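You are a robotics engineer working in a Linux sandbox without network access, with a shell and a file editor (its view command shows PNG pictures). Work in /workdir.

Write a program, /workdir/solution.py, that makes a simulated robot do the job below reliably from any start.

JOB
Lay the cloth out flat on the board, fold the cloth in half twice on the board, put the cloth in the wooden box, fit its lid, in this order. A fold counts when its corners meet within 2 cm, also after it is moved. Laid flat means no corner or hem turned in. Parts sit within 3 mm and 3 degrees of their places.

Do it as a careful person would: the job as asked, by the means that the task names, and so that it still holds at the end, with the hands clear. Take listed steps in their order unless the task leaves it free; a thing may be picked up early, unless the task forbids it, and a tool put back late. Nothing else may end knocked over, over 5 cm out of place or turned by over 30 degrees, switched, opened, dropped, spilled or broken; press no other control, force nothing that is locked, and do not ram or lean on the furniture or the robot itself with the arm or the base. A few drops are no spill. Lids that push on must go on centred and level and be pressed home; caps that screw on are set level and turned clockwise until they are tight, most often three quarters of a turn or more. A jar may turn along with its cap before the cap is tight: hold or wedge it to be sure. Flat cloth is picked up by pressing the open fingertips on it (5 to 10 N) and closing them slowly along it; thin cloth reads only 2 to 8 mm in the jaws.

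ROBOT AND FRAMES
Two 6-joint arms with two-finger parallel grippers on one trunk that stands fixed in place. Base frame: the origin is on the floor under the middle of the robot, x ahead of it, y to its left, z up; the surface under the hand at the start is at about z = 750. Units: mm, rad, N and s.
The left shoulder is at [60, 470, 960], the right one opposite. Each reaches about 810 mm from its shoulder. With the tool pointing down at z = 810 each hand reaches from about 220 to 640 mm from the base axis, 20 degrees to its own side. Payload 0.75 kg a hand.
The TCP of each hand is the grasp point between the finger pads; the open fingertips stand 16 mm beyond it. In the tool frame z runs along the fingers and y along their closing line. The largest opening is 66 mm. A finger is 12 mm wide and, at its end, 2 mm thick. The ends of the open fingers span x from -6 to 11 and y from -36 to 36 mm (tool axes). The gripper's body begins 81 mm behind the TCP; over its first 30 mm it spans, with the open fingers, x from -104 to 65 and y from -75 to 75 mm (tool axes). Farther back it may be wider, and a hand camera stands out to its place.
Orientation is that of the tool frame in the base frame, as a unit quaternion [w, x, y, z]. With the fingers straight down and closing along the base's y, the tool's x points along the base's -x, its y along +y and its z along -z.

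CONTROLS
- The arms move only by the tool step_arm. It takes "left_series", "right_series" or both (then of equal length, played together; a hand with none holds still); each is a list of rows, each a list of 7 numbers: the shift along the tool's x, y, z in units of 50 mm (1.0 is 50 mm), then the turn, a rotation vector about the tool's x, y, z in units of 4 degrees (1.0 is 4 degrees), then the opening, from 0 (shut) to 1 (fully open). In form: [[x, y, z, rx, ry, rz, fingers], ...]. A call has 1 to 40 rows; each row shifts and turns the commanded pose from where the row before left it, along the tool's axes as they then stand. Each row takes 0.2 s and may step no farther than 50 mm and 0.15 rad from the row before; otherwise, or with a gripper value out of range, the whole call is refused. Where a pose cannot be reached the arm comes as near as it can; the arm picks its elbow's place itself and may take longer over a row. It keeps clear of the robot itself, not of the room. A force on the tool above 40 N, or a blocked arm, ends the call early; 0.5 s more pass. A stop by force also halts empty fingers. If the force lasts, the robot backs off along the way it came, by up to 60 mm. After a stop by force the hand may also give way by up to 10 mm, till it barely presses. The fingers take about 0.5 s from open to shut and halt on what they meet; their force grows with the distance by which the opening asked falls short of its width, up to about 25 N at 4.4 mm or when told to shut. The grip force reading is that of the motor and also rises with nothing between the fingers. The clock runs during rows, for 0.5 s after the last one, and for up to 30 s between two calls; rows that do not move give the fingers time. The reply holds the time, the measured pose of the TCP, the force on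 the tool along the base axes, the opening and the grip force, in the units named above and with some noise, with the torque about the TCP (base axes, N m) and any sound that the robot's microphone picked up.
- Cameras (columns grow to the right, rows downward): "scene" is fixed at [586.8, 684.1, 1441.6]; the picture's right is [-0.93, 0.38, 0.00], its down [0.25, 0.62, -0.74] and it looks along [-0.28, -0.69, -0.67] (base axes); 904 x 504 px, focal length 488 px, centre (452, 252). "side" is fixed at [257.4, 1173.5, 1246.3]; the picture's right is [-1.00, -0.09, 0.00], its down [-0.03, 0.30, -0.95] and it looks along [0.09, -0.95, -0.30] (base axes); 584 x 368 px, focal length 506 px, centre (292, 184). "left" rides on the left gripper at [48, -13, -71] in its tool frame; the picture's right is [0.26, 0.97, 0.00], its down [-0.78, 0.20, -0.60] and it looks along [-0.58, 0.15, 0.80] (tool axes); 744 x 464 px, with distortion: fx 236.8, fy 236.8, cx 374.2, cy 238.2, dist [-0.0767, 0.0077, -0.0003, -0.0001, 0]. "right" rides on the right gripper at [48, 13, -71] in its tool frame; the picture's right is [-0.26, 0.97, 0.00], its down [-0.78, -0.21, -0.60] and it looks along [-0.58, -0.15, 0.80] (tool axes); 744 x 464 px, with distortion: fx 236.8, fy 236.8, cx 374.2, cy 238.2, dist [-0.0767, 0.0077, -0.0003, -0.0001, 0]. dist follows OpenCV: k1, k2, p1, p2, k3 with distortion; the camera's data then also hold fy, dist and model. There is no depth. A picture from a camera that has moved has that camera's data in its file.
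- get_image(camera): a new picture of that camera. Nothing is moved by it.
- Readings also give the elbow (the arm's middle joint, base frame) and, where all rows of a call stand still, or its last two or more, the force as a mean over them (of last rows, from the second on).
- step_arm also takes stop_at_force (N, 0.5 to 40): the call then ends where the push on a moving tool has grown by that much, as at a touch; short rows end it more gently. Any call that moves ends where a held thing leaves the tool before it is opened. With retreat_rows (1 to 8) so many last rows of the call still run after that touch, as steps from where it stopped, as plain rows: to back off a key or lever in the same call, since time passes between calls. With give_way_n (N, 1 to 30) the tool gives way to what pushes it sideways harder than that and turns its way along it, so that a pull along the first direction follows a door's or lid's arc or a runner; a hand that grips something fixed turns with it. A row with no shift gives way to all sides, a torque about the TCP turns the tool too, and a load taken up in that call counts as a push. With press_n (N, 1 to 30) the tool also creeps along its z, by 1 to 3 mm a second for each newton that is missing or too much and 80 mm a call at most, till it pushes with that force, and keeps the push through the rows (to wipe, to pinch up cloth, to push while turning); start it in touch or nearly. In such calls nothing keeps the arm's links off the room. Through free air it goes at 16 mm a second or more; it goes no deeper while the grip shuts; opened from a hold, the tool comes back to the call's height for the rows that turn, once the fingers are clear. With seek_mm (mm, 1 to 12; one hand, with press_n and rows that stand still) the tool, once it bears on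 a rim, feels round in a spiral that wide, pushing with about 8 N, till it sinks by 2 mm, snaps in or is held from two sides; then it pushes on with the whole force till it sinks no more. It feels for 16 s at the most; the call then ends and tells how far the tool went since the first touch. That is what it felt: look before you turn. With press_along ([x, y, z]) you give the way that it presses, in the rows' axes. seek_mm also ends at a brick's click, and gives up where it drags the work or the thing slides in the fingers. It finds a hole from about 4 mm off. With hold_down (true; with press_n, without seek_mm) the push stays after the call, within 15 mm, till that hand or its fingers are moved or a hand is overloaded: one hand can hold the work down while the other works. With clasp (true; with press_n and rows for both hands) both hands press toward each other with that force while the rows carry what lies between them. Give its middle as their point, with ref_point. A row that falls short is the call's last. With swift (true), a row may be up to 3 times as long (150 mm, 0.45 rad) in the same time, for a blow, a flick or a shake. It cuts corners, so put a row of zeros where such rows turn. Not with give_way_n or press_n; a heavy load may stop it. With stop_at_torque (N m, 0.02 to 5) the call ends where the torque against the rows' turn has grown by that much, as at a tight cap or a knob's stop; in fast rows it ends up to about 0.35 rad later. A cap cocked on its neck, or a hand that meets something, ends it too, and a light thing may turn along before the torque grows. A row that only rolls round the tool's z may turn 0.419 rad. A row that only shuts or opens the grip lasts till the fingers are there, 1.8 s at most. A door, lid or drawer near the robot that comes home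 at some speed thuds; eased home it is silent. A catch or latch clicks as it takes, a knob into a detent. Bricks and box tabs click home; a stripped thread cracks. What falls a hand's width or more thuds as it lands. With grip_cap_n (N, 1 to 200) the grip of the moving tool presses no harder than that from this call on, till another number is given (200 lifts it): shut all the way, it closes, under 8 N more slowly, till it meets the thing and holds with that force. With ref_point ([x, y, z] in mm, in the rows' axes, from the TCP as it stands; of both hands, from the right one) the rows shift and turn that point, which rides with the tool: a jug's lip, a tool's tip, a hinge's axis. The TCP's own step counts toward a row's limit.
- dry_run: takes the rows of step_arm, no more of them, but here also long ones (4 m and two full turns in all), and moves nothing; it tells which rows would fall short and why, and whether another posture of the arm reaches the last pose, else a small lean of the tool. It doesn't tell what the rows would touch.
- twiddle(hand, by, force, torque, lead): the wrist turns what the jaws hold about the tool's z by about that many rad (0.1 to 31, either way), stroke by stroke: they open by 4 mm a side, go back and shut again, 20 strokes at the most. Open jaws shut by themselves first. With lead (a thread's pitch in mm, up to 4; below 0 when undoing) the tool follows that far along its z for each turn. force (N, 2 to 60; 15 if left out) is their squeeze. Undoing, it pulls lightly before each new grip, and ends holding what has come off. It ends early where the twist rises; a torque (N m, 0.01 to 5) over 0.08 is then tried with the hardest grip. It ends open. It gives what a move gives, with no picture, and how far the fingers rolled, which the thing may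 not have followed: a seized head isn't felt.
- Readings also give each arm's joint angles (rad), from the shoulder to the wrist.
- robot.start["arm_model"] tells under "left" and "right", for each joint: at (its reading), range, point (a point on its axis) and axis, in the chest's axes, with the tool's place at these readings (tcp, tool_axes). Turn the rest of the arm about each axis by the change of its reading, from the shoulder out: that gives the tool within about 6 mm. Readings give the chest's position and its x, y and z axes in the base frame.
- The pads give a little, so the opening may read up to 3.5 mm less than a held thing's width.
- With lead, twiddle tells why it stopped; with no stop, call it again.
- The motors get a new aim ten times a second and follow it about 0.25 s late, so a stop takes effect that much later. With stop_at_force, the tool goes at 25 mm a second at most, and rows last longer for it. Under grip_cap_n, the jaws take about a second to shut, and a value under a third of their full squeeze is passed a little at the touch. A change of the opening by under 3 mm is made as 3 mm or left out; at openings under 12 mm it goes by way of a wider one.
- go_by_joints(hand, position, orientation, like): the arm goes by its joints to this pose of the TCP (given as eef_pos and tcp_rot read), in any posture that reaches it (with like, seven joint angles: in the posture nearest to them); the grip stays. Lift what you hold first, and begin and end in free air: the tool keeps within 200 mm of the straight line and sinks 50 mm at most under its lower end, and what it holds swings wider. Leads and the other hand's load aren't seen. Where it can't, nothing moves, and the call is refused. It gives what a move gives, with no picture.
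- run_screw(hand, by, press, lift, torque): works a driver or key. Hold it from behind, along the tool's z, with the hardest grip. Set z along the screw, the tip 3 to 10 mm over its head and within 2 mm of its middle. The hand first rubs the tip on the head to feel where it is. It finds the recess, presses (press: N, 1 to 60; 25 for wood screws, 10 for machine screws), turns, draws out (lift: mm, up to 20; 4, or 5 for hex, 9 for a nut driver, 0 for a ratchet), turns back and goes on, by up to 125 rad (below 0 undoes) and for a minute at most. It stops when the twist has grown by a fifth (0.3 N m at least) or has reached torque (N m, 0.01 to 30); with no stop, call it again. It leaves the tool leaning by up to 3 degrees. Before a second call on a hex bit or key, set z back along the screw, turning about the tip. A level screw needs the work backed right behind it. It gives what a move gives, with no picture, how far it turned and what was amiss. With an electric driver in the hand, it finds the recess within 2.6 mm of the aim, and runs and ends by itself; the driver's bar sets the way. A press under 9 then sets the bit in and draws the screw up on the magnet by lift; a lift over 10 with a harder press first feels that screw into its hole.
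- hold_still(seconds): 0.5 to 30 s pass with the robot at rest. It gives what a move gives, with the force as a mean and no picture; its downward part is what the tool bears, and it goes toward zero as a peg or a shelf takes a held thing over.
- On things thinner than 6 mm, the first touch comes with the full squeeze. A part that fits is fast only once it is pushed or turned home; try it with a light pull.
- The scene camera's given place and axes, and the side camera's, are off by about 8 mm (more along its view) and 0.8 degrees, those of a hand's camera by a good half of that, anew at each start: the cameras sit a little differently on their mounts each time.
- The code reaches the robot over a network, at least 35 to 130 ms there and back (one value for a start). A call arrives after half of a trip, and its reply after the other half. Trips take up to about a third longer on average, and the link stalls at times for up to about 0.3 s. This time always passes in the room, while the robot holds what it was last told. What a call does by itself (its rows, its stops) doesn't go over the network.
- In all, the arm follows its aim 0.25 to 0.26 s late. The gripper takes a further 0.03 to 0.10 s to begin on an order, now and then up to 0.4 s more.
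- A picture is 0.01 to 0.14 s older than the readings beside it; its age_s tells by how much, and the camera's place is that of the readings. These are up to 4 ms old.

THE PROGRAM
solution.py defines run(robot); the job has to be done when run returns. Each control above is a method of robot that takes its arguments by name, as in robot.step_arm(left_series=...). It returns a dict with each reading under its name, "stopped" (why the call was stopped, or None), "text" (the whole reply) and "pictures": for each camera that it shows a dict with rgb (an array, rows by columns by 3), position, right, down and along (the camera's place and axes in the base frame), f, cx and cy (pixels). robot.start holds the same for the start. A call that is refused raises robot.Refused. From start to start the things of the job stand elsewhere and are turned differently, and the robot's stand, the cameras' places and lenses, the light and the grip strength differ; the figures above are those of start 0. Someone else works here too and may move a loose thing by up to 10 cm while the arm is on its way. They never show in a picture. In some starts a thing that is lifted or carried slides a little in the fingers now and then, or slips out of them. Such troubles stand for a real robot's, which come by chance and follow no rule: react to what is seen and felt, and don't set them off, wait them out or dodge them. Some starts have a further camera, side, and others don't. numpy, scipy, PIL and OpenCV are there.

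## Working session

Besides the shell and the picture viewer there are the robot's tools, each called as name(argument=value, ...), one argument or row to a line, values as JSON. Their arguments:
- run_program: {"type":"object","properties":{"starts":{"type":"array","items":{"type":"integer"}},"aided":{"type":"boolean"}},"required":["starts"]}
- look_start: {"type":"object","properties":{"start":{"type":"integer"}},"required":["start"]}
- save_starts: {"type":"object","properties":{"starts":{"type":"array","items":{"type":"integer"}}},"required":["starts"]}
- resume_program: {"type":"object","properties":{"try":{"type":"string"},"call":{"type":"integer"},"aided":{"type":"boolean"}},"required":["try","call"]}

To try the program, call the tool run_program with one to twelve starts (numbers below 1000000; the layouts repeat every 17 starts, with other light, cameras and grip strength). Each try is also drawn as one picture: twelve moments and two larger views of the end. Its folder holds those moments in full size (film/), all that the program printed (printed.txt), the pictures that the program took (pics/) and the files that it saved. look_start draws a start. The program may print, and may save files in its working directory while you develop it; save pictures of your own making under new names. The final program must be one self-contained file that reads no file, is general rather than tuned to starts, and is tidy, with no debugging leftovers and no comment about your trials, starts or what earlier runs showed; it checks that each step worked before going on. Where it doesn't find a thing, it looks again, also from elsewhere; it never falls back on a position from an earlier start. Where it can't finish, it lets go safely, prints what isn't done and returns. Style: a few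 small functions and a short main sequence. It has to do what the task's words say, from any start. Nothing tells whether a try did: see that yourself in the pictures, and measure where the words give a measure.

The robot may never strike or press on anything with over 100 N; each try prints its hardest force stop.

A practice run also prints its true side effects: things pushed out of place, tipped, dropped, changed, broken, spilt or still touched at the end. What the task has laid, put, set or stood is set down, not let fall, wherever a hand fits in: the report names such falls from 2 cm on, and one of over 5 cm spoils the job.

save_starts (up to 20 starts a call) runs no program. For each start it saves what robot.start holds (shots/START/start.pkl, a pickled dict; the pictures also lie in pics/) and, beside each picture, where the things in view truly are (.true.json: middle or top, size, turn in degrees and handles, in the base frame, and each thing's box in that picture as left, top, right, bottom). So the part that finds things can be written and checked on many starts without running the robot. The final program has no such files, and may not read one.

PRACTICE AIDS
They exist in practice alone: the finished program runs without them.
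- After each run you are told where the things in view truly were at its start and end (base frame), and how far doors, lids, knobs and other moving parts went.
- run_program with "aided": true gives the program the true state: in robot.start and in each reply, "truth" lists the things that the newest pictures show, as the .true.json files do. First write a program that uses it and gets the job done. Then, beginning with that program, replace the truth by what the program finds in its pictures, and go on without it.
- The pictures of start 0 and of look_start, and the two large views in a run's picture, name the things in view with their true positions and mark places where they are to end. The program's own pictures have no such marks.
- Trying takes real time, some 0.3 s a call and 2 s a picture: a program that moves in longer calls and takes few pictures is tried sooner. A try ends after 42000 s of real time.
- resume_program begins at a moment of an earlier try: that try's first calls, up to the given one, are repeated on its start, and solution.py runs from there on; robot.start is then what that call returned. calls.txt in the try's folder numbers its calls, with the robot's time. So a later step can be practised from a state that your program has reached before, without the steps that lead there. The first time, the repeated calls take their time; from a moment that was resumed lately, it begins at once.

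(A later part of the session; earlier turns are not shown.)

```bash
cd /workdir && cat src/g_fold.py src/h_box.py src/i_main.py dev/spy.py dev/e31.py dev/e20.py mk.py
```

```text
# ---------------------------------------------------------------- folding

def take_edge(rig, cloth, out, bite, insets, lean, opening, force):
    """Pinch both ends of the far (out 1) or the near (out -1) edge, a finger of each hand beside the cloth."""
    way, across, _ = turn(UP * cloth.frame(rig.board.yaw)[1]).T
    holds = {}
    for arm, inset in zip(rig.arms, insets):
        side = across * arm.side
        tip = cloth.corner(way * out, side) - way * out * bite - side * inset
        holds[arm] = arm.level_step(tip, bearing(-side), opening, least=lean)
    if not all(holds.values()):
        raise Trouble("the edge of the cloth is out of reach")
    pressed = pinch(rig, holds, force)
    rig.robot.both(('pinched', [pressed[arm].tip - holds[arm].tip for arm in holds]))
    return holds, {arm: (pressed[arm].tip - hold.tip) * (X + Y) for arm, hold in holds.items()}, way, across


def lower_corner(rig, arm, way):
    """The near corner of the cloth's lower half, as the camera of the hand that carries the upper half sees it."""
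    side = np.cross(UP, way) * arm.side
    part = Cloth([rig.look(arm)], arm.goal.tip - way * 118, rig.board, 100)
    if part.share < .01:
        raise Trouble("the lower half of the cloth is not in view")
    SAY('lower', part.corner(-way, side))
    return part.corner(-way, side)


def first_fold(rig, cloth):
    """Hang the cloth by its near hem, lay its lower half down and bring the hem back over that."""
    hem = hem_holds(rig, [corner for corner in cloth.square_corners() if np.cos(corner.inward) > 0])
    if not hem:
        raise Trouble("the near hem is out of reach")
    middle, way = take_hem(rig, *hem, work_place(rig)), heading(rig.board.yaw)
    looking_back = {arm: Step(step.tip, step.rot @ turn(Y * 35 * DEG)) for arm, step in middle.items()}
    rig.carry(shifted(middle, UP * 324 - way * 160))
    rig.carry(*(shifted(middle, way * ahead + UP * up) for ahead, up in (
        (-145, 284), (-60, 250), (20, 200), (90, 140), (150, 75), (110, 85), (60, 92))),
              shifted(looking_back, UP * 72), speed=130)
    left, right = (lower_corner(rig, arm, way) for arm in rig.arms)
    share = length(middle[rig.left].tip - middle[rig.right].tip) / length(left - right)
    ends = {arm: Step(mix(right, left, .5 + arm.side * share / 2) + way * 16, step.rot) for arm, step in middle.items()}
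    rig.carry(*(shifted(ends, way * short + UP * up) for short, up in ((24, 42), (0, 22))), speed=60)
    rig.robot.both('laid')
    release_hem(rig, ends)
    rig.robot.both('open')


def crease(rig, cloth):
    """Press the first fold flat, so that its two layers keep together."""
    way, across, _ = turn(UP * cloth.frame(rig.board.yaw)[1]).T
    near, far = (cloth.corner(way * out, across) - across * 6 for out in (-1, 1))
    rig.park([rig.right])
    rig.move({rig.left: [rig.left.step_to(mix(near, far, share) + UP * up, pointing(bearing(-across), 15 * DEG), 1.0)
                         for share in (.135, .237, .446, .554, .763, .865) for up in (45, 15, -9, -9, 45)]}, 150)


def second_fold(rig, cloth):
    """Carry the far end of the strip over to its near end, and smooth the corners down."""
    holds, drift, way, across = take_edge(rig, cloth, 1, 18, (20, 14), 30, .72, 12)
    rig.carry(*(shifted(holds, UP * up - way * back) for back, up in ((30, 35), (72, 75), (127, 90), (185, 65))),
              speed=120)
    end = lower_corner(rig, rig.right, way) + across * 14 + drift[rig.right] * (Y - X)
    ends = shifted(holds, end - holds[rig.right].tip)
    rig.carry(shifted(ends, way * 46 + UP * 28), speed=120)
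    rig.robot.both('laid')
    rig.grip(holds, 1.0)
    rig.carry(shifted(ends, way * 46 + UP * 70))
    rig.robot.both('open')
    rig.grip(holds, .1)
    rig.carry(*(shifted(ends, way * short + UP * up) for short, up in (
        (75, 70), (75, 13), (30, 11), (-12, 8), (-12, 35), (10, 35), (10, 14))), speed=60)
    rig.robot.both('stroked')
    rig.press(holds, 6, [.1] * 8)


# ---------------------------------------------------------------- box and lid

def spot_wood(view, board):
    """The rough places of the box and of the lid, which is the one with a dark knob."""
    def free(points):
        return np.all([off_centre(square, points) > size / 2 for square, size in zip(squares, (BOARD, BOX))], 0)

    def knob(square):
        red = view.colours(view.pixels(ground(square.centre + UP * 20, 0, 40, 2)))[..., 0]
        return ndimage.black_tophat(ndimage.uniform_filter(red, 5), 25)[10:-10, 10:-10].max() / np.median(red)

    squares = [board]
    for _ in range(2):
        squares.append(find_square(view, place_on(board, 40, -380, LID_HEIGHT - BOARD_HEIGHT), 380, BOX, free)[1])
    box, lid = sorted(squares[1:], key=knob)
    return Square(box.centre + UP * (BOX_HEIGHT - LID_HEIGHT), box.yaw), lid


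def fit_slab(views, rough, height, spread, least):
    """The top of the box or the lid, fitted to at least so many points of its outline in these views."""
    def square(x):
        return Square(rough.centre + x[:3] * (spread, spread, 2), wrap(rough.yaw, QUARTER) + x[3] * 5 * DEG)

    x, agreeing = fit_outlines(lambda x: [(view, *slab_outline(square(x), BOX, height, view.place)) for view in views],
                               4, (45, 25, 10, 4))
    SAY('fit', x.round(1), agreeing, square(x).centre, round(square(x).yaw / DEG, 1))
    if agreeing < least:
        raise Trouble("the box or its lid is not where it was seen")
    return square(x)


def measure(rig, rough, height):
    """Look down at the box or the lid with the hand turned three ways. Gives its top."""
    arm, views = rig.right, []
    for yaw in (60, 0, -60):
        rig.move({arm: [rig.rise(arm), arm.step_to(rough.centre, pointing(yaw * DEG), 1.0, 230), Step()]})
        views.append(rig.look(arm))
    return fit_slab(views, rough, height, 25, 70)


def find_box_and_lid(rig):
    """Spot both with the scene camera, or else with the hand's, and measure them from nearby."""
    rig.park(rig.arms)
    for left in (None, -380, -480, -280):
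        if left:
            rig.move({rig.right: [rig.right.step_to(place_on(rig.board, 40, left), pointing(QUARTER), 1.0, 380)]})
        box, lid = spot_wood(rig.look(rig.right) if left else rig.scene(), rig.board)
        try:
            return measure(rig, box, BOX_HEIGHT), measure(rig, lid, LID_PLATE)
        except Trouble as trouble:
            print(trouble)
    raise Trouble("the box and its lid are not in view")


def stow(rig, cloth, box):
    """Hang the folded cloth by its four corners and lay it into the box. Gives the box."""
    arm, yaw = rig.right, cloth.frame(rig.board.yaw)[1] + QUARTER / 2
    holds = {arm: arm.level_step(cloth.outer_corners(rig.board.yaw)[2] + heading(yaw) * 25, yaw, 1.0)}
    pinch(rig, holds, 6)
    rig.robot.both('pinched')
    rig.carry(shifted(holds, heading(yaw) * 20 + UP * 100), shifted(holds, heading(yaw) * 100 + UP * 250), speed=100)

    def above_floor(across, up):
        tip = place_on(box, across, across, up - BOX_DEPTH)
        return {arm: Step(tip, turn(UP * wrap(box.yaw + QUARTER / 2 - yaw)) @ holds[arm].rot)}

    rig.carry(above_floor(70, 255), speed=150)
    box = fit_slab([rig.look(arm), rig.scene()], box, BOX_HEIGHT, 25, 15)
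    rig.carry(*(above_floor(*point) for point in ((40, 190), (-10, 115), (-60, 40), (-62, 16))), speed=80)
    rig.robot.both('in')
    rig.grip(holds, .4)
    rig.carry(above_floor(-62, 80))
    return box


def put_lid_on(rig, box, lid):
    """Take the lid by its knob, see how it sits in the hand, and press it into the box. Gives its rise."""
    arm, outward = rig.right, bearing(lid.centre - rig.right.shoulder)
    hold = arm.level_step(lid.centre, outward + wrap(lid.yaw + QUARTER / 2 - outward, QUARTER), 1.0, 40)
    if not hold:
        raise Trouble("the lid is out of reach")
    rig.move({arm: [arm.step_to(hold.tip + UP * up, hold.rot, 1.0) for up in (130, 60)]})
    if length(fit_slab([rig.look(arm)], lid, LID_PLATE, 25, 8).centre - lid.centre) > 7:
        raise Trouble("the lid has moved")
    rig.carry({arm: Step(hold.tip + UP * 9, hold.rot)}, speed=100)
    rig.press({arm: hold}, 3, [1.0] * 6 + [.8, .6, .5, .42, .34, 0.0, 0.0], grip_cap_n=200)
    rig.robot.both('gripped')
    if abs(arm.width - KNOB) > 4:
        raise Trouble("the fingers missed the knob")
    gripped = arm.goal.tip
    rig.carry({arm: Step(hold.tip + UP * 90, hold.rot)}, speed=100)
    tip, rot = arm.pose()
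    held = fit_slab([rig.look(arm)], Square(lid.centre + tip - gripped, lid.yaw), LID_PLATE, 3, 0)
    swing = turn(UP * wrap(box.yaw - held.yaw, QUARTER))
    home = {arm: Step(box.centre + UP * LID_PLATE + swing @ (tip - held.centre), swing @ rot)}
    rig.carry(shifted(home, UP * 55), speed=120)
    rig.carry(shifted(home, UP * 14), speed=60)
    rig.press(home, 15, [0.0] * 12)
    SAY('pressed', arm.goal.tip[2] - gripped[2])
    if arm.goal.tip[2] - gripped[2] > BOX_HEIGHT - LID_PLATE + 4:
        rig.press(home, 15, [0.0] * 5, seek_mm=6)
    rig.robot.both(('sought', arm.goal.tip - home[arm].tip, arm.goal.tip[2] - gripped[2]))
    rise = arm.goal.tip[2] - gripped[2]
    rig.grip(home, 1.0)
    return rise


# ---------------------------------------------------------------- the job

def check_fold(rig, place, sizes):
    """Look at the folded cloth and make sure that it has these sizes."""
    cloth = find_cloth(rig, place)
    SAY('check', cloth.frame(rig.board.yaw)[0][:2].round(), cloth.frame(rig.board.yaw)[2].round(), round(cloth.share, 2))
    if max(sizes) < CLOTH: rig.robot.inspect(cloth)
    if abs(cloth.frame(rig.board.yaw)[2] - sizes).max() > 25:
        raise Trouble("the fold is not true")
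    return cloth


def fold_twice(rig, cloth):
    """Fold the flat cloth to a strip, turn that to point away from the robot and fold it again."""
    first_fold(rig, cloth)
    cloth = check_fold(rig, work_place(rig), (CLOTH / 2, CLOTH))
    place = work_place(rig, 38, 115) - X * 28
    for _ in range(3):
        middle, yaw, sizes = cloth.frame(0)
        slide_cloth(rig, Square(middle, yaw + QUARTER * (sizes[0] > sizes[1])), Square(place, QUARTER))
        cloth = check_fold(rig, place, (CLOTH, CLOTH / 2))
        if (abs(cloth.frame(0)[0] - place) < (10, 30, 10)).all():
            break
    crease(rig, cloth)
    second_fold(rig, check_fold(rig, place, (CLOTH, CLOTH / 2)))
    return check_fold(rig, place - X * 65, (CLOTH / 2, CLOTH / 2))


def pack_cloth(rig):
    for _ in range(2):
        with recovering(rig):
            cloth = fold_twice(rig, spread(rig))
            if _ == 0 and rig.robot.t < 600: continue
            return stow(rig, cloth, find_box_and_lid(rig)[0])
    raise Trouble("the cloth could not be folded and put away")


def close_box(rig):
    for _ in range(2):
        with recovering(rig):
            box, lid = find_box_and_lid(rig)
            rise = put_lid_on(rig, box, lid)
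            return measure(rig, Square(box.centre + UP * LID_PLATE, box.yaw), BOX_HEIGHT + LID_PLATE)
    raise Trouble("the lid is not on")


def main(rig):
    calibrate(rig)
    pack_cloth(rig)
    close_box(rig)
    rig.park(rig.arms)
import pickle, time, sys
np.set_printoptions(precision=1, suppress=True, linewidth=220)
class Spy:
    """dev wrapper: logs each call"""
    def __init__(s,robot):
        s.r=robot; s.Refused=robot.Refused; s.start=dict(robot.start); s.T={}; s.n=CALL0; s.t0=time.time(); s.rig=None; s.log=open('log.txt','w'); s.pk=open('views.pkl','wb'); s.t=0; s.marks={}
        s.start['pictures']=dict(s.start.get('pictures',{})); s.note(s.start)
        for h in ('left','right'):
            if h not in s.start['pictures']: s.start['pictures'][h]=s.get_image(camera=h)['pictures'][h]
    def note(s,r):
        for t in r.get('truth',[]): s.T[t['name']]=t
    def where(s):
        f=sys._getframe(2); o=[]
        while f and f.f_code.co_name!='run':
            if f.f_code.co_name not in('move','picture','<listcomp>','<dictcomp>','call','main','pack_cloth','fold_twice','close_box'): o.append(f.f_code.co_name)
            f=f.f_back
        return '/'.join(o[::-1])
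    def cloth(s):
        t=s.T.get('cloth'); return f"{np.array(t['own_corners']).astype(int).tolist()} open={t['lies_open']} top={t['top_z']}" if t else ''
    def corners(s): return np.array(s.T['cloth']['own_corners'])
    def state(s):
        g=s.rig; return dict(err={a.name:a.error.tolist() for a in (g.left,g.right)},mount={a.name:[m.tolist() for m in a.mount] for a in (g.left,g.right)},scene=g.scene_error.tolist(),board=g.board and [g.board.centre.tolist(),float(g.board.yaw)],arms=[a.name for a in g.arms])
    def get_image(s,camera):
        r=s.r.get_image(camera=camera); s.n+=1; s.note(r); w=s.where(); print(s.n,'pic',camera,w,file=s.log,flush=True)
        if s.rig and s.rig.board:
            p=dict(r['pictures'][camera]); p['rgb']=cv2.imencode('.jpg',p['rgb'],[1,97,cv2.IMWRITE_JPEG_SAMPLING_FACTOR,cv2.IMWRITE_JPEG_SAMPLING_FACTOR_444])[1]
            pickle.dump(dict(n=s.n,cam=camera,where=w,pic=p,q={a.name:a.joints for a in (s.rig.left,s.rig.right)},w={a.name:a.width for a in (s.rig.left,s.rig.right)},T=dict(s.T),state=s.state()),s.pk); s.pk.flush()
        return r
    def __getattr__(s,name):
        def call(**k):
            r=getattr(s.r,name)(**k); s.n+=1; s.note(r); s.t=r.get('time_s',s.t); o=f"{s.n} {name if name!='step_arm' else ''} {s.where()} t={s.t} {r.get('stopped') or ''}"
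            for a in (s.rig.left,s.rig.right):
                if (a.name+'_series' in k or k.get('hand')==a.name) and name!='dry_run':
                    a.read(r); o+=f"\n     {a.name[0]} {a.pose()[0]} e={a.pose()[0]-a.goal.tip} F={r[a.name+'_force']} w={a.width} g={a.squeeze} lean={np.arcsin(-a.pose()[1][2,0])/DEG:.0f} tilt={np.arcsin(a.pose()[1][2,1])/DEG:.1f} face={wrap(bearing(a.pose()[1][:,1])-QUARTER)/DEG:.0f}"
            x=[l for l in r.get('text','').split('\n') if l.strip() and not l.startswith(('left_','right_','time_s','chest','truth','stopped','left joints','right joints','stops so'))]
            if x: o+='\n     TEXT '+' | '.join(x)[:300]
            d=s.gap()
            if d<45: o+=f'\n     NEAR {d:.0f}'
            c=s.cloth()
            if c!=s.marks.get('c'): o+='\n     cloth '+c; s.marks['c']=c
            for x in r:
                if 'sound' in x or 'heard' in x: o+=f'\n     {x} {r[x]}'
            print(o,file=s.log,flush=True); return r
        return call
    def gap(s):
        P=[]
        for a in (s.rig.left,s.rig.right):
            t,R=a.pose(); w=t-R[:,2]*HAND; e=a.shoulder+turn(UP*a.joints[0])@turn(Y*a.joints[1])@UPPER_ARM
            P.append(np.vstack([t+Arm.BODY@R.T,np.linspace(t,w,6),np.linspace(w,e,8)]))
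        return length(P[0][:,None]-P[1]).min()
    def nearest(s,p):
        c=s.corners()+s.rig.board.centre-s.T['board']['top']; return (p-c[length(c-p).argmin()]).round()
    def both(s,tag,only=None):
        A=only or [a for a in s.rig.arms if a.pose()[0][1]<500]
        for a in A: s.rig.look(a)
        if only: return s.say(*tag)
        s.rig.scene(); s.say(tag,[(a.width,a.pose()[0].round()) for a in A])
    def inspect(s,cloth):
        rig=s.rig; mid,yaw,size=cloth.frame(rig.board.yaw); C=cloth.outer_corners(rig.board.yaw)
        def over(arm,p,face,H=230):
            rot=pointing(face,-4*DEG); return arm.step_to(p+UP*H-rot@arm.mount[0],rot,1.0)
        def shots(P):
            rig.park([a for a in rig.arms if a not in P]); rig.move({a:[p,Step()] for a,p in P.items()}); [rig.look(a) for a in P]
        with suppress(Trouble):
            if size.min()>250:
                for l,r in ((0,3),(1,2)): shots({rig.left:over(rig.left,C[l],yaw-QUARTER),rig.right:over(rig.right,C[r],yaw+QUARTER)})
            elif size[1]>250: shots({rig.left:over(rig.left,C[1],yaw-QUARTER),rig.right:over(rig.right,C[2],yaw+QUARTER)})
            elif size[0]>250:
                for k in (2,3): shots({rig.right:over(rig.right,C[k],yaw+QUARTER)})
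            else:
                shots({rig.right:over(rig.right,C[2],yaw+QUARTER/2)}); shots({rig.right:over(rig.right,mid,yaw+QUARTER,280)})
                shots({rig.right:rig.right.step_to(C[2]-heading(yaw+1.1)*45+UP*25,pointing(yaw+1.1,35*DEG),1.0)})
    def say(s,*a):
        print(f'#{s.n} t={s.t} real={time.time()-s.t0:.0f}',*a,s.cloth(),flush=True); print('##',*a,file=s.log,flush=True)
def attach(spy,rig):
    spy.rig=rig; globals()["SAY"]=spy.say
    if STATE and spy.start['time_s']>0:
        for a in (rig.left,rig.right):
            a.error=np.array(STATE['err'][a.name]); a.mount=tuple(np.array(m) for m in STATE['mount'][a.name]); a.goal=Step(*a.pose()); a.opening=0.0 if a.squeeze>2 else min(1.,a.width/66)
        rig.scene_error=np.array(STATE['scene']); rig.board=Square(np.array(STATE['board'][0]),STATE['board'][1]); rig.arms=[a for a in rig.arms if a.name in STATE['arms']]
    return rig
P={'rounds':18,'until':640}
def run(robot):
    spy=Spy(robot); rig=attach(spy,Rig(spy))
    try:
        if not rig.board: calibrate(rig)
        first_fold(rig,spread(rig))
        cloth = check_fold(rig, work_place(rig), (CLOTH / 2, CLOTH))
        place = work_place(rig, 38, 115) - X * 28
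        middle, yaw, sizes = cloth.frame(0)
        slide_cloth(rig, Square(middle, yaw), Square(place, QUARTER))
        crease(rig, check_fold(rig, place, (CLOTH, CLOTH / 2)))
        check_fold(rig, place, (CLOTH, CLOTH / 2))
    except Exception: import traceback; spy.say(traceback.format_exc()[-700:])
    print(' '*3000)
P={}
def run(robot):
    spy=Spy(robot); rig=attach(spy,Rig(spy))
    try: main(rig)
    except Exception: import traceback; spy.say(traceback.format_exc()[-700:])
    print(' '*3000)
#!/usr/bin/env python3
"""mk.py exp.py [try call]: src/*.py + spy + exp -> solution.py (state of the calibration taken from that try)"""
import sys,glob,pickle,py_compile,os
os.chdir('/workdir')
def views(d):
    f=open(f'/workdir/runs/{d}/views.pkl','rb')
    while True:
        try: yield pickle.load(f)
        except EOFError: return
if __name__=='__main__':
    st=next(views(sys.argv[2]))['state'] if len(sys.argv)>2 else None
    open('solution.py','w').write(''.join(open(f).read() for f in sorted(glob.glob('src/*.py')))+f'\nSTATE={st!r}\nCALL0={sys.argv[3] if st else 0}\n'+open('dev/spy.py').read()+''.join(open(f).read() for f in sys.argv[1].split('+')))
    py_compile.compile('solution.py',doraise=True); os.system('date')
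```

```bash
cd /workdir && for s in 3 15; do grep -n -i -B7 -A3 'force' runs/080_start$s/log.txt | cut -c1-260 | head -30; echo; done; cat lg
```

```text
236-     l [389.8 107.7 743.6] e=[ -1.    0.9 -22.3] F=[-0.3, -1.1, 8.8] w=65.7 g=0.2 lean=5 tilt=0.3 face=-89
237-     r [ 399.  -107.8  752. ] e=[  2.    1.3 -13.9] F=[-2.4, -1.9, 9.6] w=65.9 g=0.2 lean=20 tilt=-0.0 face=2
238-     cloth [[244, -162, 751], [551, -139, 752], [533, 166, 745], [256, 147, 757]] open=0.91 top=770.0
239-82 go_by_joints spread/comb_corners/slide_cloth/carry/anchor t=161.3 
240-     l [389.8 107.7 743.6] e=[0. 0. 0.] F=[-1.3, 0.7, 1.4] w=65.7 g=0.2 lean=5 tilt=0.3 face=-89
241-83 go_by_joints spread/comb_corners/slide_cloth/carry/anchor t=162.1 
242-     r [ 399.3 -107.1  753.3] e=[0.3 0.7 1.3] F=[-1.2, -1.1, 0.0] w=65.9 g=0.1 lean=20 tilt=0.0 face=3
243:84  spread/comb_corners/slide_cloth/carry t=164.9 stopped in row 12 (left hand): the force on the tool passed its limit at 40 N (the readings are from after the stop); the commanded pose is now the measured one
244-     l [404.9  84.4 744.4] e=[ 91.3 216.5  -5.1] F=[5.0, -3.9, 1.1] w=65.9 g=0.0 lean=2 tilt=0.9 face=-75
245-     r [ 445.9 -139.8  754.1] e=[-103.6   -7.7    4.5] F=[0.2, -0.6, 2.1] w=65.9 g=0.0 lean=22 tilt=0.7 face=22
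246-     cloth [[316, -197, 751], [610, -137, 751], [529, 165, 745], [273, 108, 757]] open=0.91 top=767.0

263-     r [ 413.9 -108.1  739.8] e=[  0.6   1.3 -12.7] F=[-3.3, -3.3, 8.2] w=65.8 g=0.0 lean=20 tilt=0.2 face=4
264-     cloth [[544, 176, 742], [551, -132, 739], [263, -154, 739], [235, 150, 737]] open=0.92 top=760.0
265-95 go_by_joints spread/comb_corners/slide_cloth/carry/anchor t=192.0 
266-     l [398.6 106.4 731.7] e=[0.4 0.2 0.2] F=[0.8, 0.5, -0.6] w=66.0 g=0.1 lean=5 tilt=0.5 face=-86
267-96 go_by_joints spread/comb_corners/slide_cloth/carry/anchor t=192.8 
268-     r [ 413.6 -108.   739.7] e=[-0.2  0.1 -0.1] F=[0.6, 0.8, 1.2] w=66.0 g=0.0 lean=20 tilt=0.3 face=4
269-     cloth [[544, 176, 742], [551, -132, 739], [263, -154, 739], [235, 150, 737]] open=0.92 top=759.0
270:97  spread/comb_corners/slide_cloth/carry t=195.3 stopped in row 10 (left hand): the force on the tool passed its limit at 40 N (the readings are from after the stop); the commanded pose is now the measured one
271-     l [402.6  85.8 730.7] e=[110.6 222.2  -5.5] F=[5.7, -6.2, 2.9] w=66.0 g=0.1 lean=1 tilt=0.9 face=-72
272-     r [ 444.4 -143.8  740.1] e=[-83.6  -7.3   3.9] F=[-2.3, -3.5, 1.0] w=66.0 g=0.0 lean=22 tilt=1.6 face=22
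273-     cloth [[544, 159, 744], [577, -135, 739], [272, -166, 739], [247, 134, 737]] open=0.92 top=750.0

#!/bin/bash
# lg dir from to [c]: compact log
awk -v a=$2 -v b=$3 '/^[0-9]/{n=$1} n>=a&&n<=b' runs/$1/log.txt | ( [ -z "$4" ] && grep -v '^ *cloth' || cat ) | sed -e 's/  */ /g' -e 's/lag=\[[^]]*\] //' -e 's/\[ /[/g'
```

```bash
cd /workdir; cat tmp/y3.py tmp/v8.py; cat dev/fake.py; cat tmp/z2.py; ./pq 080 'check|laid|open|lower' | cut -c1-200 | head -70
```

```text
"""y3.py RUN starts lo hi [pitch cols]: survey tiles whose lies_open is within lo..hi, taken in a given function"""
exec(open('/workdir/dev/off.py').read())
ims=[];L=[]; A=sys.argv+[None]*4
for s in A[2].split(','):
    for P in surveys(f'{A[1]}_start{s}'):
        if not(float(A[3])<=P[0]['T']['cloth']['lies_open']<=float(A[4]) and P[0]['where'].startswith(A[5])): continue
        a,b=(top(v,190,float(A[6] or 1.4),mark=False) for v in P); h=a.shape[1]//2; a[:,:h]=b[:,:h]
        ims.append(np.ascontiguousarray(a[::-1,::-1])); L.append(f"{s} #{P[1]['n']} {P[0]['T']['cloth']['lies_open']} "+''.join('.X'[int(k)] for k in turned_in(cloth_of(P))))
        if A[8]: break
tiles(ims,int(A[7] or 7),L,1)
"""v8.py dir n1,n2.. [x0 y0 x1 y1] [k] [cols]"""
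exec(open('/workdir/dev/off.py').read())
N=[int(x) for x in sys.argv[2].split(',')] if ',' in sys.argv[2] else range(*map(int,sys.argv[2].split('-')))
x0,y0,x1,y1=map(int,sys.argv[3:7]) if len(sys.argv)>6 else (0,0,744,464)
V=[v for v in mk.views(sys.argv[1]) if v['n'] in N]
def crop(v):
    if v['cam']!='scene': return bgr(pic_of(v)['rgb'][y0:y1,x0:x1])
    c=view_of(v).pixels(np.array(v['T']['cloth']['centre'])); return cv2.resize(bgr(cv2.getRectSubPix(pic_of(v)['rgb'],(int(260*(x1-x0)/(y1-y0)),260),tuple(c))),(x1-x0,y1-y0))
tiles([crop(v) for v in V],int(sys.argv[8]) if len(sys.argv)>8 else len(V),[f"{v['cam'][0]}{v['n']}" for v in V],float(sys.argv[7]) if len(sys.argv)>7 else 1)
"""kinematic stand-in for the rig"""
exec(open('/workdir/dev/off.py').read())
import traceback
SAY=print
class Bot:
    Refused=KeyError; t=1
    def both(s,*a): pass
    def inspect(s,*a): pass
    def say(s,*a): print(*a)
    def nearest(s,p): return np.zeros(3)
    def corners(s): return np.zeros((4,3))
class Fake(Rig):
    def __init__(s,v):
        s.robot=Bot(); s.arms=s.left,s.right=[arm_of(v,n) for n in('left','right')]; s.board=board_of(v)
        for a in s.arms: a.goal=Step(*a.pose()); a.opening=1.; a.squeeze=20; a.width=66; a.planned=a.aim=a.joints
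    def move(s,paths,speed=220,tries=3,**k):
        for a,steps in paths.items():
            for st in steps:
                if st.opening is not None: a.opening=st.opening; a.squeeze=1
                if st.tip is not None:
                    if not a.reaches(*st[:2]): print('  UNREACHED',a.name,st.tip,traceback.extract_stack()[-2].name)
                    a.goal=st; a.joints=a.solve(*st[:2])
    def press(s,holds,force,openings,slide=0,**k):
        for a in holds: a.opening=openings[-1]; a.width=3.; a.squeeze=20
    def feel_board(s,arms): pass
exec(open('/workdir/dev/fake.py').read())
SAY=lambda *a:0
S=surveys('075_start8')[-1]; C=cloth_of(S)
def put(x,y,yaw,size=(305,305)):
    C.points=ground(np.array([x,y,C.points[0,0,2]]),0,300,2); C.mask=(abs((C.points-[x,y,0])@turn(UP*yaw*DEG))[...,:2]<np.array(size)/2).all(-1); C.cells=C.points[C.mask]; return C
if __name__=='__main__':
  for x in (375,400,425):
    for y in (-30,-15,0,15,64):
      for yaw in (-10,0,10):
        o=[]
        for k in (0,1):
            rig=Fake(S[0])
            try: comb_hem(rig,put(x,y,yaw),rig.arms[k],(1,-1)); o.append('ok')
            except Trouble as t: o.append(str(t)[4:].replace('hand does not reach',''))
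        print(x,y,yaw,o)
== 1
#158 lower [355.8 30.5 747.4]
#159 lower [350.6 -284.6 747.4]
#163 laid [(2.4, ([371., -22., 772.])), (2.2, ([366., -234., 768.]))]
#168 open [(39, ([367., -3., 747.])), (38.4, ([373., -246., 748.]))]
#173 check [429. -132.] [160. 322.] 0.51
#184 check [398. -19.] [323. 158.] 0.49
#190 check [399. -19.] [322. 160.] 0.5
== 3
#370 lower [366.2 58.2 749.9]
#371 lower [353.3 -258.9 749.9]
#375 laid [(2.5, ([380., 6., 773.])), (2.9, ([371., -210., 771.]))]
#380 open [(38.6, ([370., 21., 749.])), (38.6, ([378., -222., 751.]))]
#385 check [435. -107.] [161. 323.] 0.51
#396 check [398. -16.] [324. 160.] 0.49
#402 check [400. -15.] [325. 157.] 0.5
== 7
#198 lower [336.8 127.5 756.3]
#199 lower [332.8 -185. 756.3]
#203 laid [(2.4, ([352., 77., 779.])), (2.4, ([347., -139., 773.]))]
#208 open [(38.8, ([350., 91., 756.])), (39.2, ([346., -147., 757.]))]
#213 check [405. -37.] [159. 321.] 0.5
#224 check [377. 9.] [323. 160.] 0.5
#230 check [379. 10.] [323. 159.] 0.5
== 9
#162 lower [310.9 94.7 754.7]
#163 lower [356.6 -216.2 754.7]
#167 laid [(2, ([333., 44., 778.])), (2.4, ([364., -165., 775.]))]
#172 open [(38.9, ([327., 61., 755.])), (38.4, ([371., -177., 756.]))]
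#177 check [405. -50.] [159. 323.] 0.49
#188 check [395. 20.] [325. 154.] 0.49
#194 check [397. 21.] [322. 155.] 0.49
== 10
#338 lower [337.6 158.9 745.8]
#339 lower [386.3 -112.5 745.8]
#343 laid [(2.5, ([359., 129., 767.])), (2.5, ([396., -80., 768.]))]
#348 open [(38.7, ([358., 140., 747.])), (39, ([396., -88., 746.]))]
#353 check [428. 26.] [159. 321.] 0.49
#364 check [386. -13.] [331. 153.] 0.48
#370 check [387. -13.] [323. 156.] 0.49
== 11
#128 lower [356.7 123.2 756.3]
#129 lower [336. -190. 756.3]
#133 laid [(2.4, ([370., 74., 779.])), (2.4, ([354., -143., 775.]))]
#138 open [(38.1, ([364., 86., 757.])), (38.1, ([354., -153., 757.]))]
#143 check [422. -34.] [163. 323.] 0.51
#154 check [392. 15.] [328. 159.] 0.49
#160 check [395. 12.] [323. 160.] 0.5
== 12
== 13
== 14
#166 lower [358.2 108.7 756.2]
#167 lower [337.7 -205.7 756.2]
#171 laid [(2.4, ([370., 57., 778.])), (2.4, ([358., -156., 777.]))]
#176 open [(39.6, ([366., 76., 755.])), (38.4, ([358., -168., 758.]))]
#181 check [424. -53.] [162. 325.] 0.51
#192 check [393. 14.] [327. 158.] 0.5
#198 check [395. 13.] [326. 158.] 0.5
== 15
#321 lower [364.7 44.1 736.5]
#322 lower [325.3 -249. 736.5]
#326 laid [(2.6, ([375., 1., 760.])), (2.4, ([348., -209., 760.]))]
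#331 open [(39.1, ([370., 16., 736.])), (39.4, ([343., -227., 738.]))]
#336 check [417. -97.] [157. 325.] 0.47
#347 check [398. -21.] [329. 156.] 0.48
#353 check [398. -23.] [326. 161.] 0.49
== 16
```

```bash
cd /workdir && for s in 1 3 7 9 11 14; do grep 'check' runs/080_start$s/printed.txt | sed -e 's/.*check//' | cut -c1-170; echo; done; python3 tmp/v8.py 080_start11 157,158 0 0 744 464 1 2; cp tmp/a.png tmp/b1.png; python3 tmp/v8.py 080_start14 195,196,197,198 0 0 744 464 1 2; grep -n pic runs/080_start14/log.txt | tail -5
```

```text
 [ 429. -132.] [160. 322.] 0.51 [[346, 28, 745], [354, -280, 750], [350, -287, 745], [354, 30, 745]] open=0.51 top=760.0
 [398. -19.] [323. 158.] 0.49 [[240, -100, 746], [548, -88, 750], [551, -92, 745], [237, -89, 745]] open=0.5 top=760.0
 [399. -19.] [322. 160.] 0.5 [[241, -100, 747], [548, -90, 750], [551, -94, 745], [237, -89, 745]] open=0.51 top=758.0

 [ 435. -107.] [161. 323.] 0.51 [[355, -250, 754], [347, -256, 754], [361, 58, 754], [351, 48, 759]] open=0.5 top=766.0
 [398. -16.] [324. 160.] 0.49 [[539, -87, 754], [541, -94, 753], [231, -80, 753], [243, -95, 759]] open=0.49 top=768.0
 [400. -15.] [325. 157.] 0.5 [[539, -89, 754], [540, -96, 753], [232, -81, 752], [243, -89, 761]] open=0.49 top=770.0

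 [405. -37.] [159. 321.] 0.5 [[325, 116, 757], [333, 118, 761], [328, -176, 761], [334, -200, 761]] open=0.5 top=772.0
 [377.   9.] [323. 160.] 0.5 [[221, -68, 758], [221, -64, 760], [512, -66, 759], [531, -61, 759]] open=0.49 top=773.0
 [379.  10.] [323. 159.] 0.5 [[222, -69, 758], [222, -64, 760], [512, -68, 759], [531, -63, 759]] open=0.49 top=773.0

 [405. -50.] [159. 323.] 0.49 [[361, -220, 763], [294, 82, 757], [307, 93, 760], [357, -209, 759]] open=0.5 top=772.0
 [395.  20.] [325. 154.] 0.49 [[551, -52, 763], [244, -59, 756], [235, -52, 759], [539, -55, 759]] open=0.49 top=768.0
 [397.  21.] [322. 155.] 0.49 [[551, -53, 763], [245, -60, 755], [236, -53, 759], [539, -56, 759]] open=0.49 top=768.0

 [422. -34.] [163. 323.] 0.51 [[338, -184, 759], [339, -186, 758], [359, 130, 759], [352, 121, 759]] open=0.5 top=774.0
 [392.  15.] [328. 159.] 0.49 [[549, -62, 759], [543, -64, 758], [231, -48, 759], [237, -60, 757]] open=0.5 top=775.0
 [395.  12.] [323. 160.] 0.5 [[550, -64, 759], [544, -66, 758], [233, -50, 759], [239, -61, 757]] open=0.5 top=768.0

 [424. -53.] [162. 325.] 0.51 [[344, -198, 757], [361, 59, 756], [357, 107, 754], [346, -212, 754]] open=0.51 top=786.0
 [393.  14.] [327. 158.] 0.5 [[543, -64, 756], [264, -53, 756], [237, -59, 754], [552, -63, 754]] open=0.5 top=777.0
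 [395.  13.] [326. 158.] 0.5 [[544, -65, 756], [265, -54, 756], [238, -59, 754], [553, -63, 754]] open=0.51 top=777.0

527:181 pic right check_fold/find_cloth/survey/look
560:191 pic left check_fold/find_cloth/survey/look
561:192 pic right check_fold/find_cloth/survey/look
574:197 pic left check_fold/find_cloth/survey/look
575:198 pic right check_fold/find_cloth/survey/lookTraceback (most recent call last):
  File "/workdir/tmp/v8.py", line 9, in <module>
    tiles([crop(v) for v in V],int(sys.argv[8]) if len(sys.argv)>8 else len(V),[f"{v['cam'][0]}{v['n']}" for v in V],float(sys.argv[7]) if len(sys.argv)>7 else 1)
    ~~~~~^^^^^^^^^^^^^^^^^^^^^^^^^^^^^^^^^^^^^^^^^^^^^^^^^^^^^^^^^^^^^^^^^^^^^^^^^^^^^^^^^^^^^^^^^^^^^^^^^^^^^^^^^^^^^^^^^^^^^^^^^^^^^^^^^^^^^^^^^^^^^^^^^^^^^^^^^
  File "<string>", line 26, in tiles
    return _nx.concatenate(arrs, 0, dtype=dtype, casting=casting)
           ~~~~~~~~~~~~~~~^^^^^^^^^^^^^^^^^^^^^^^^^^^^^^^^^^^^^^^
ValueError: need at least one array to concatenate
```

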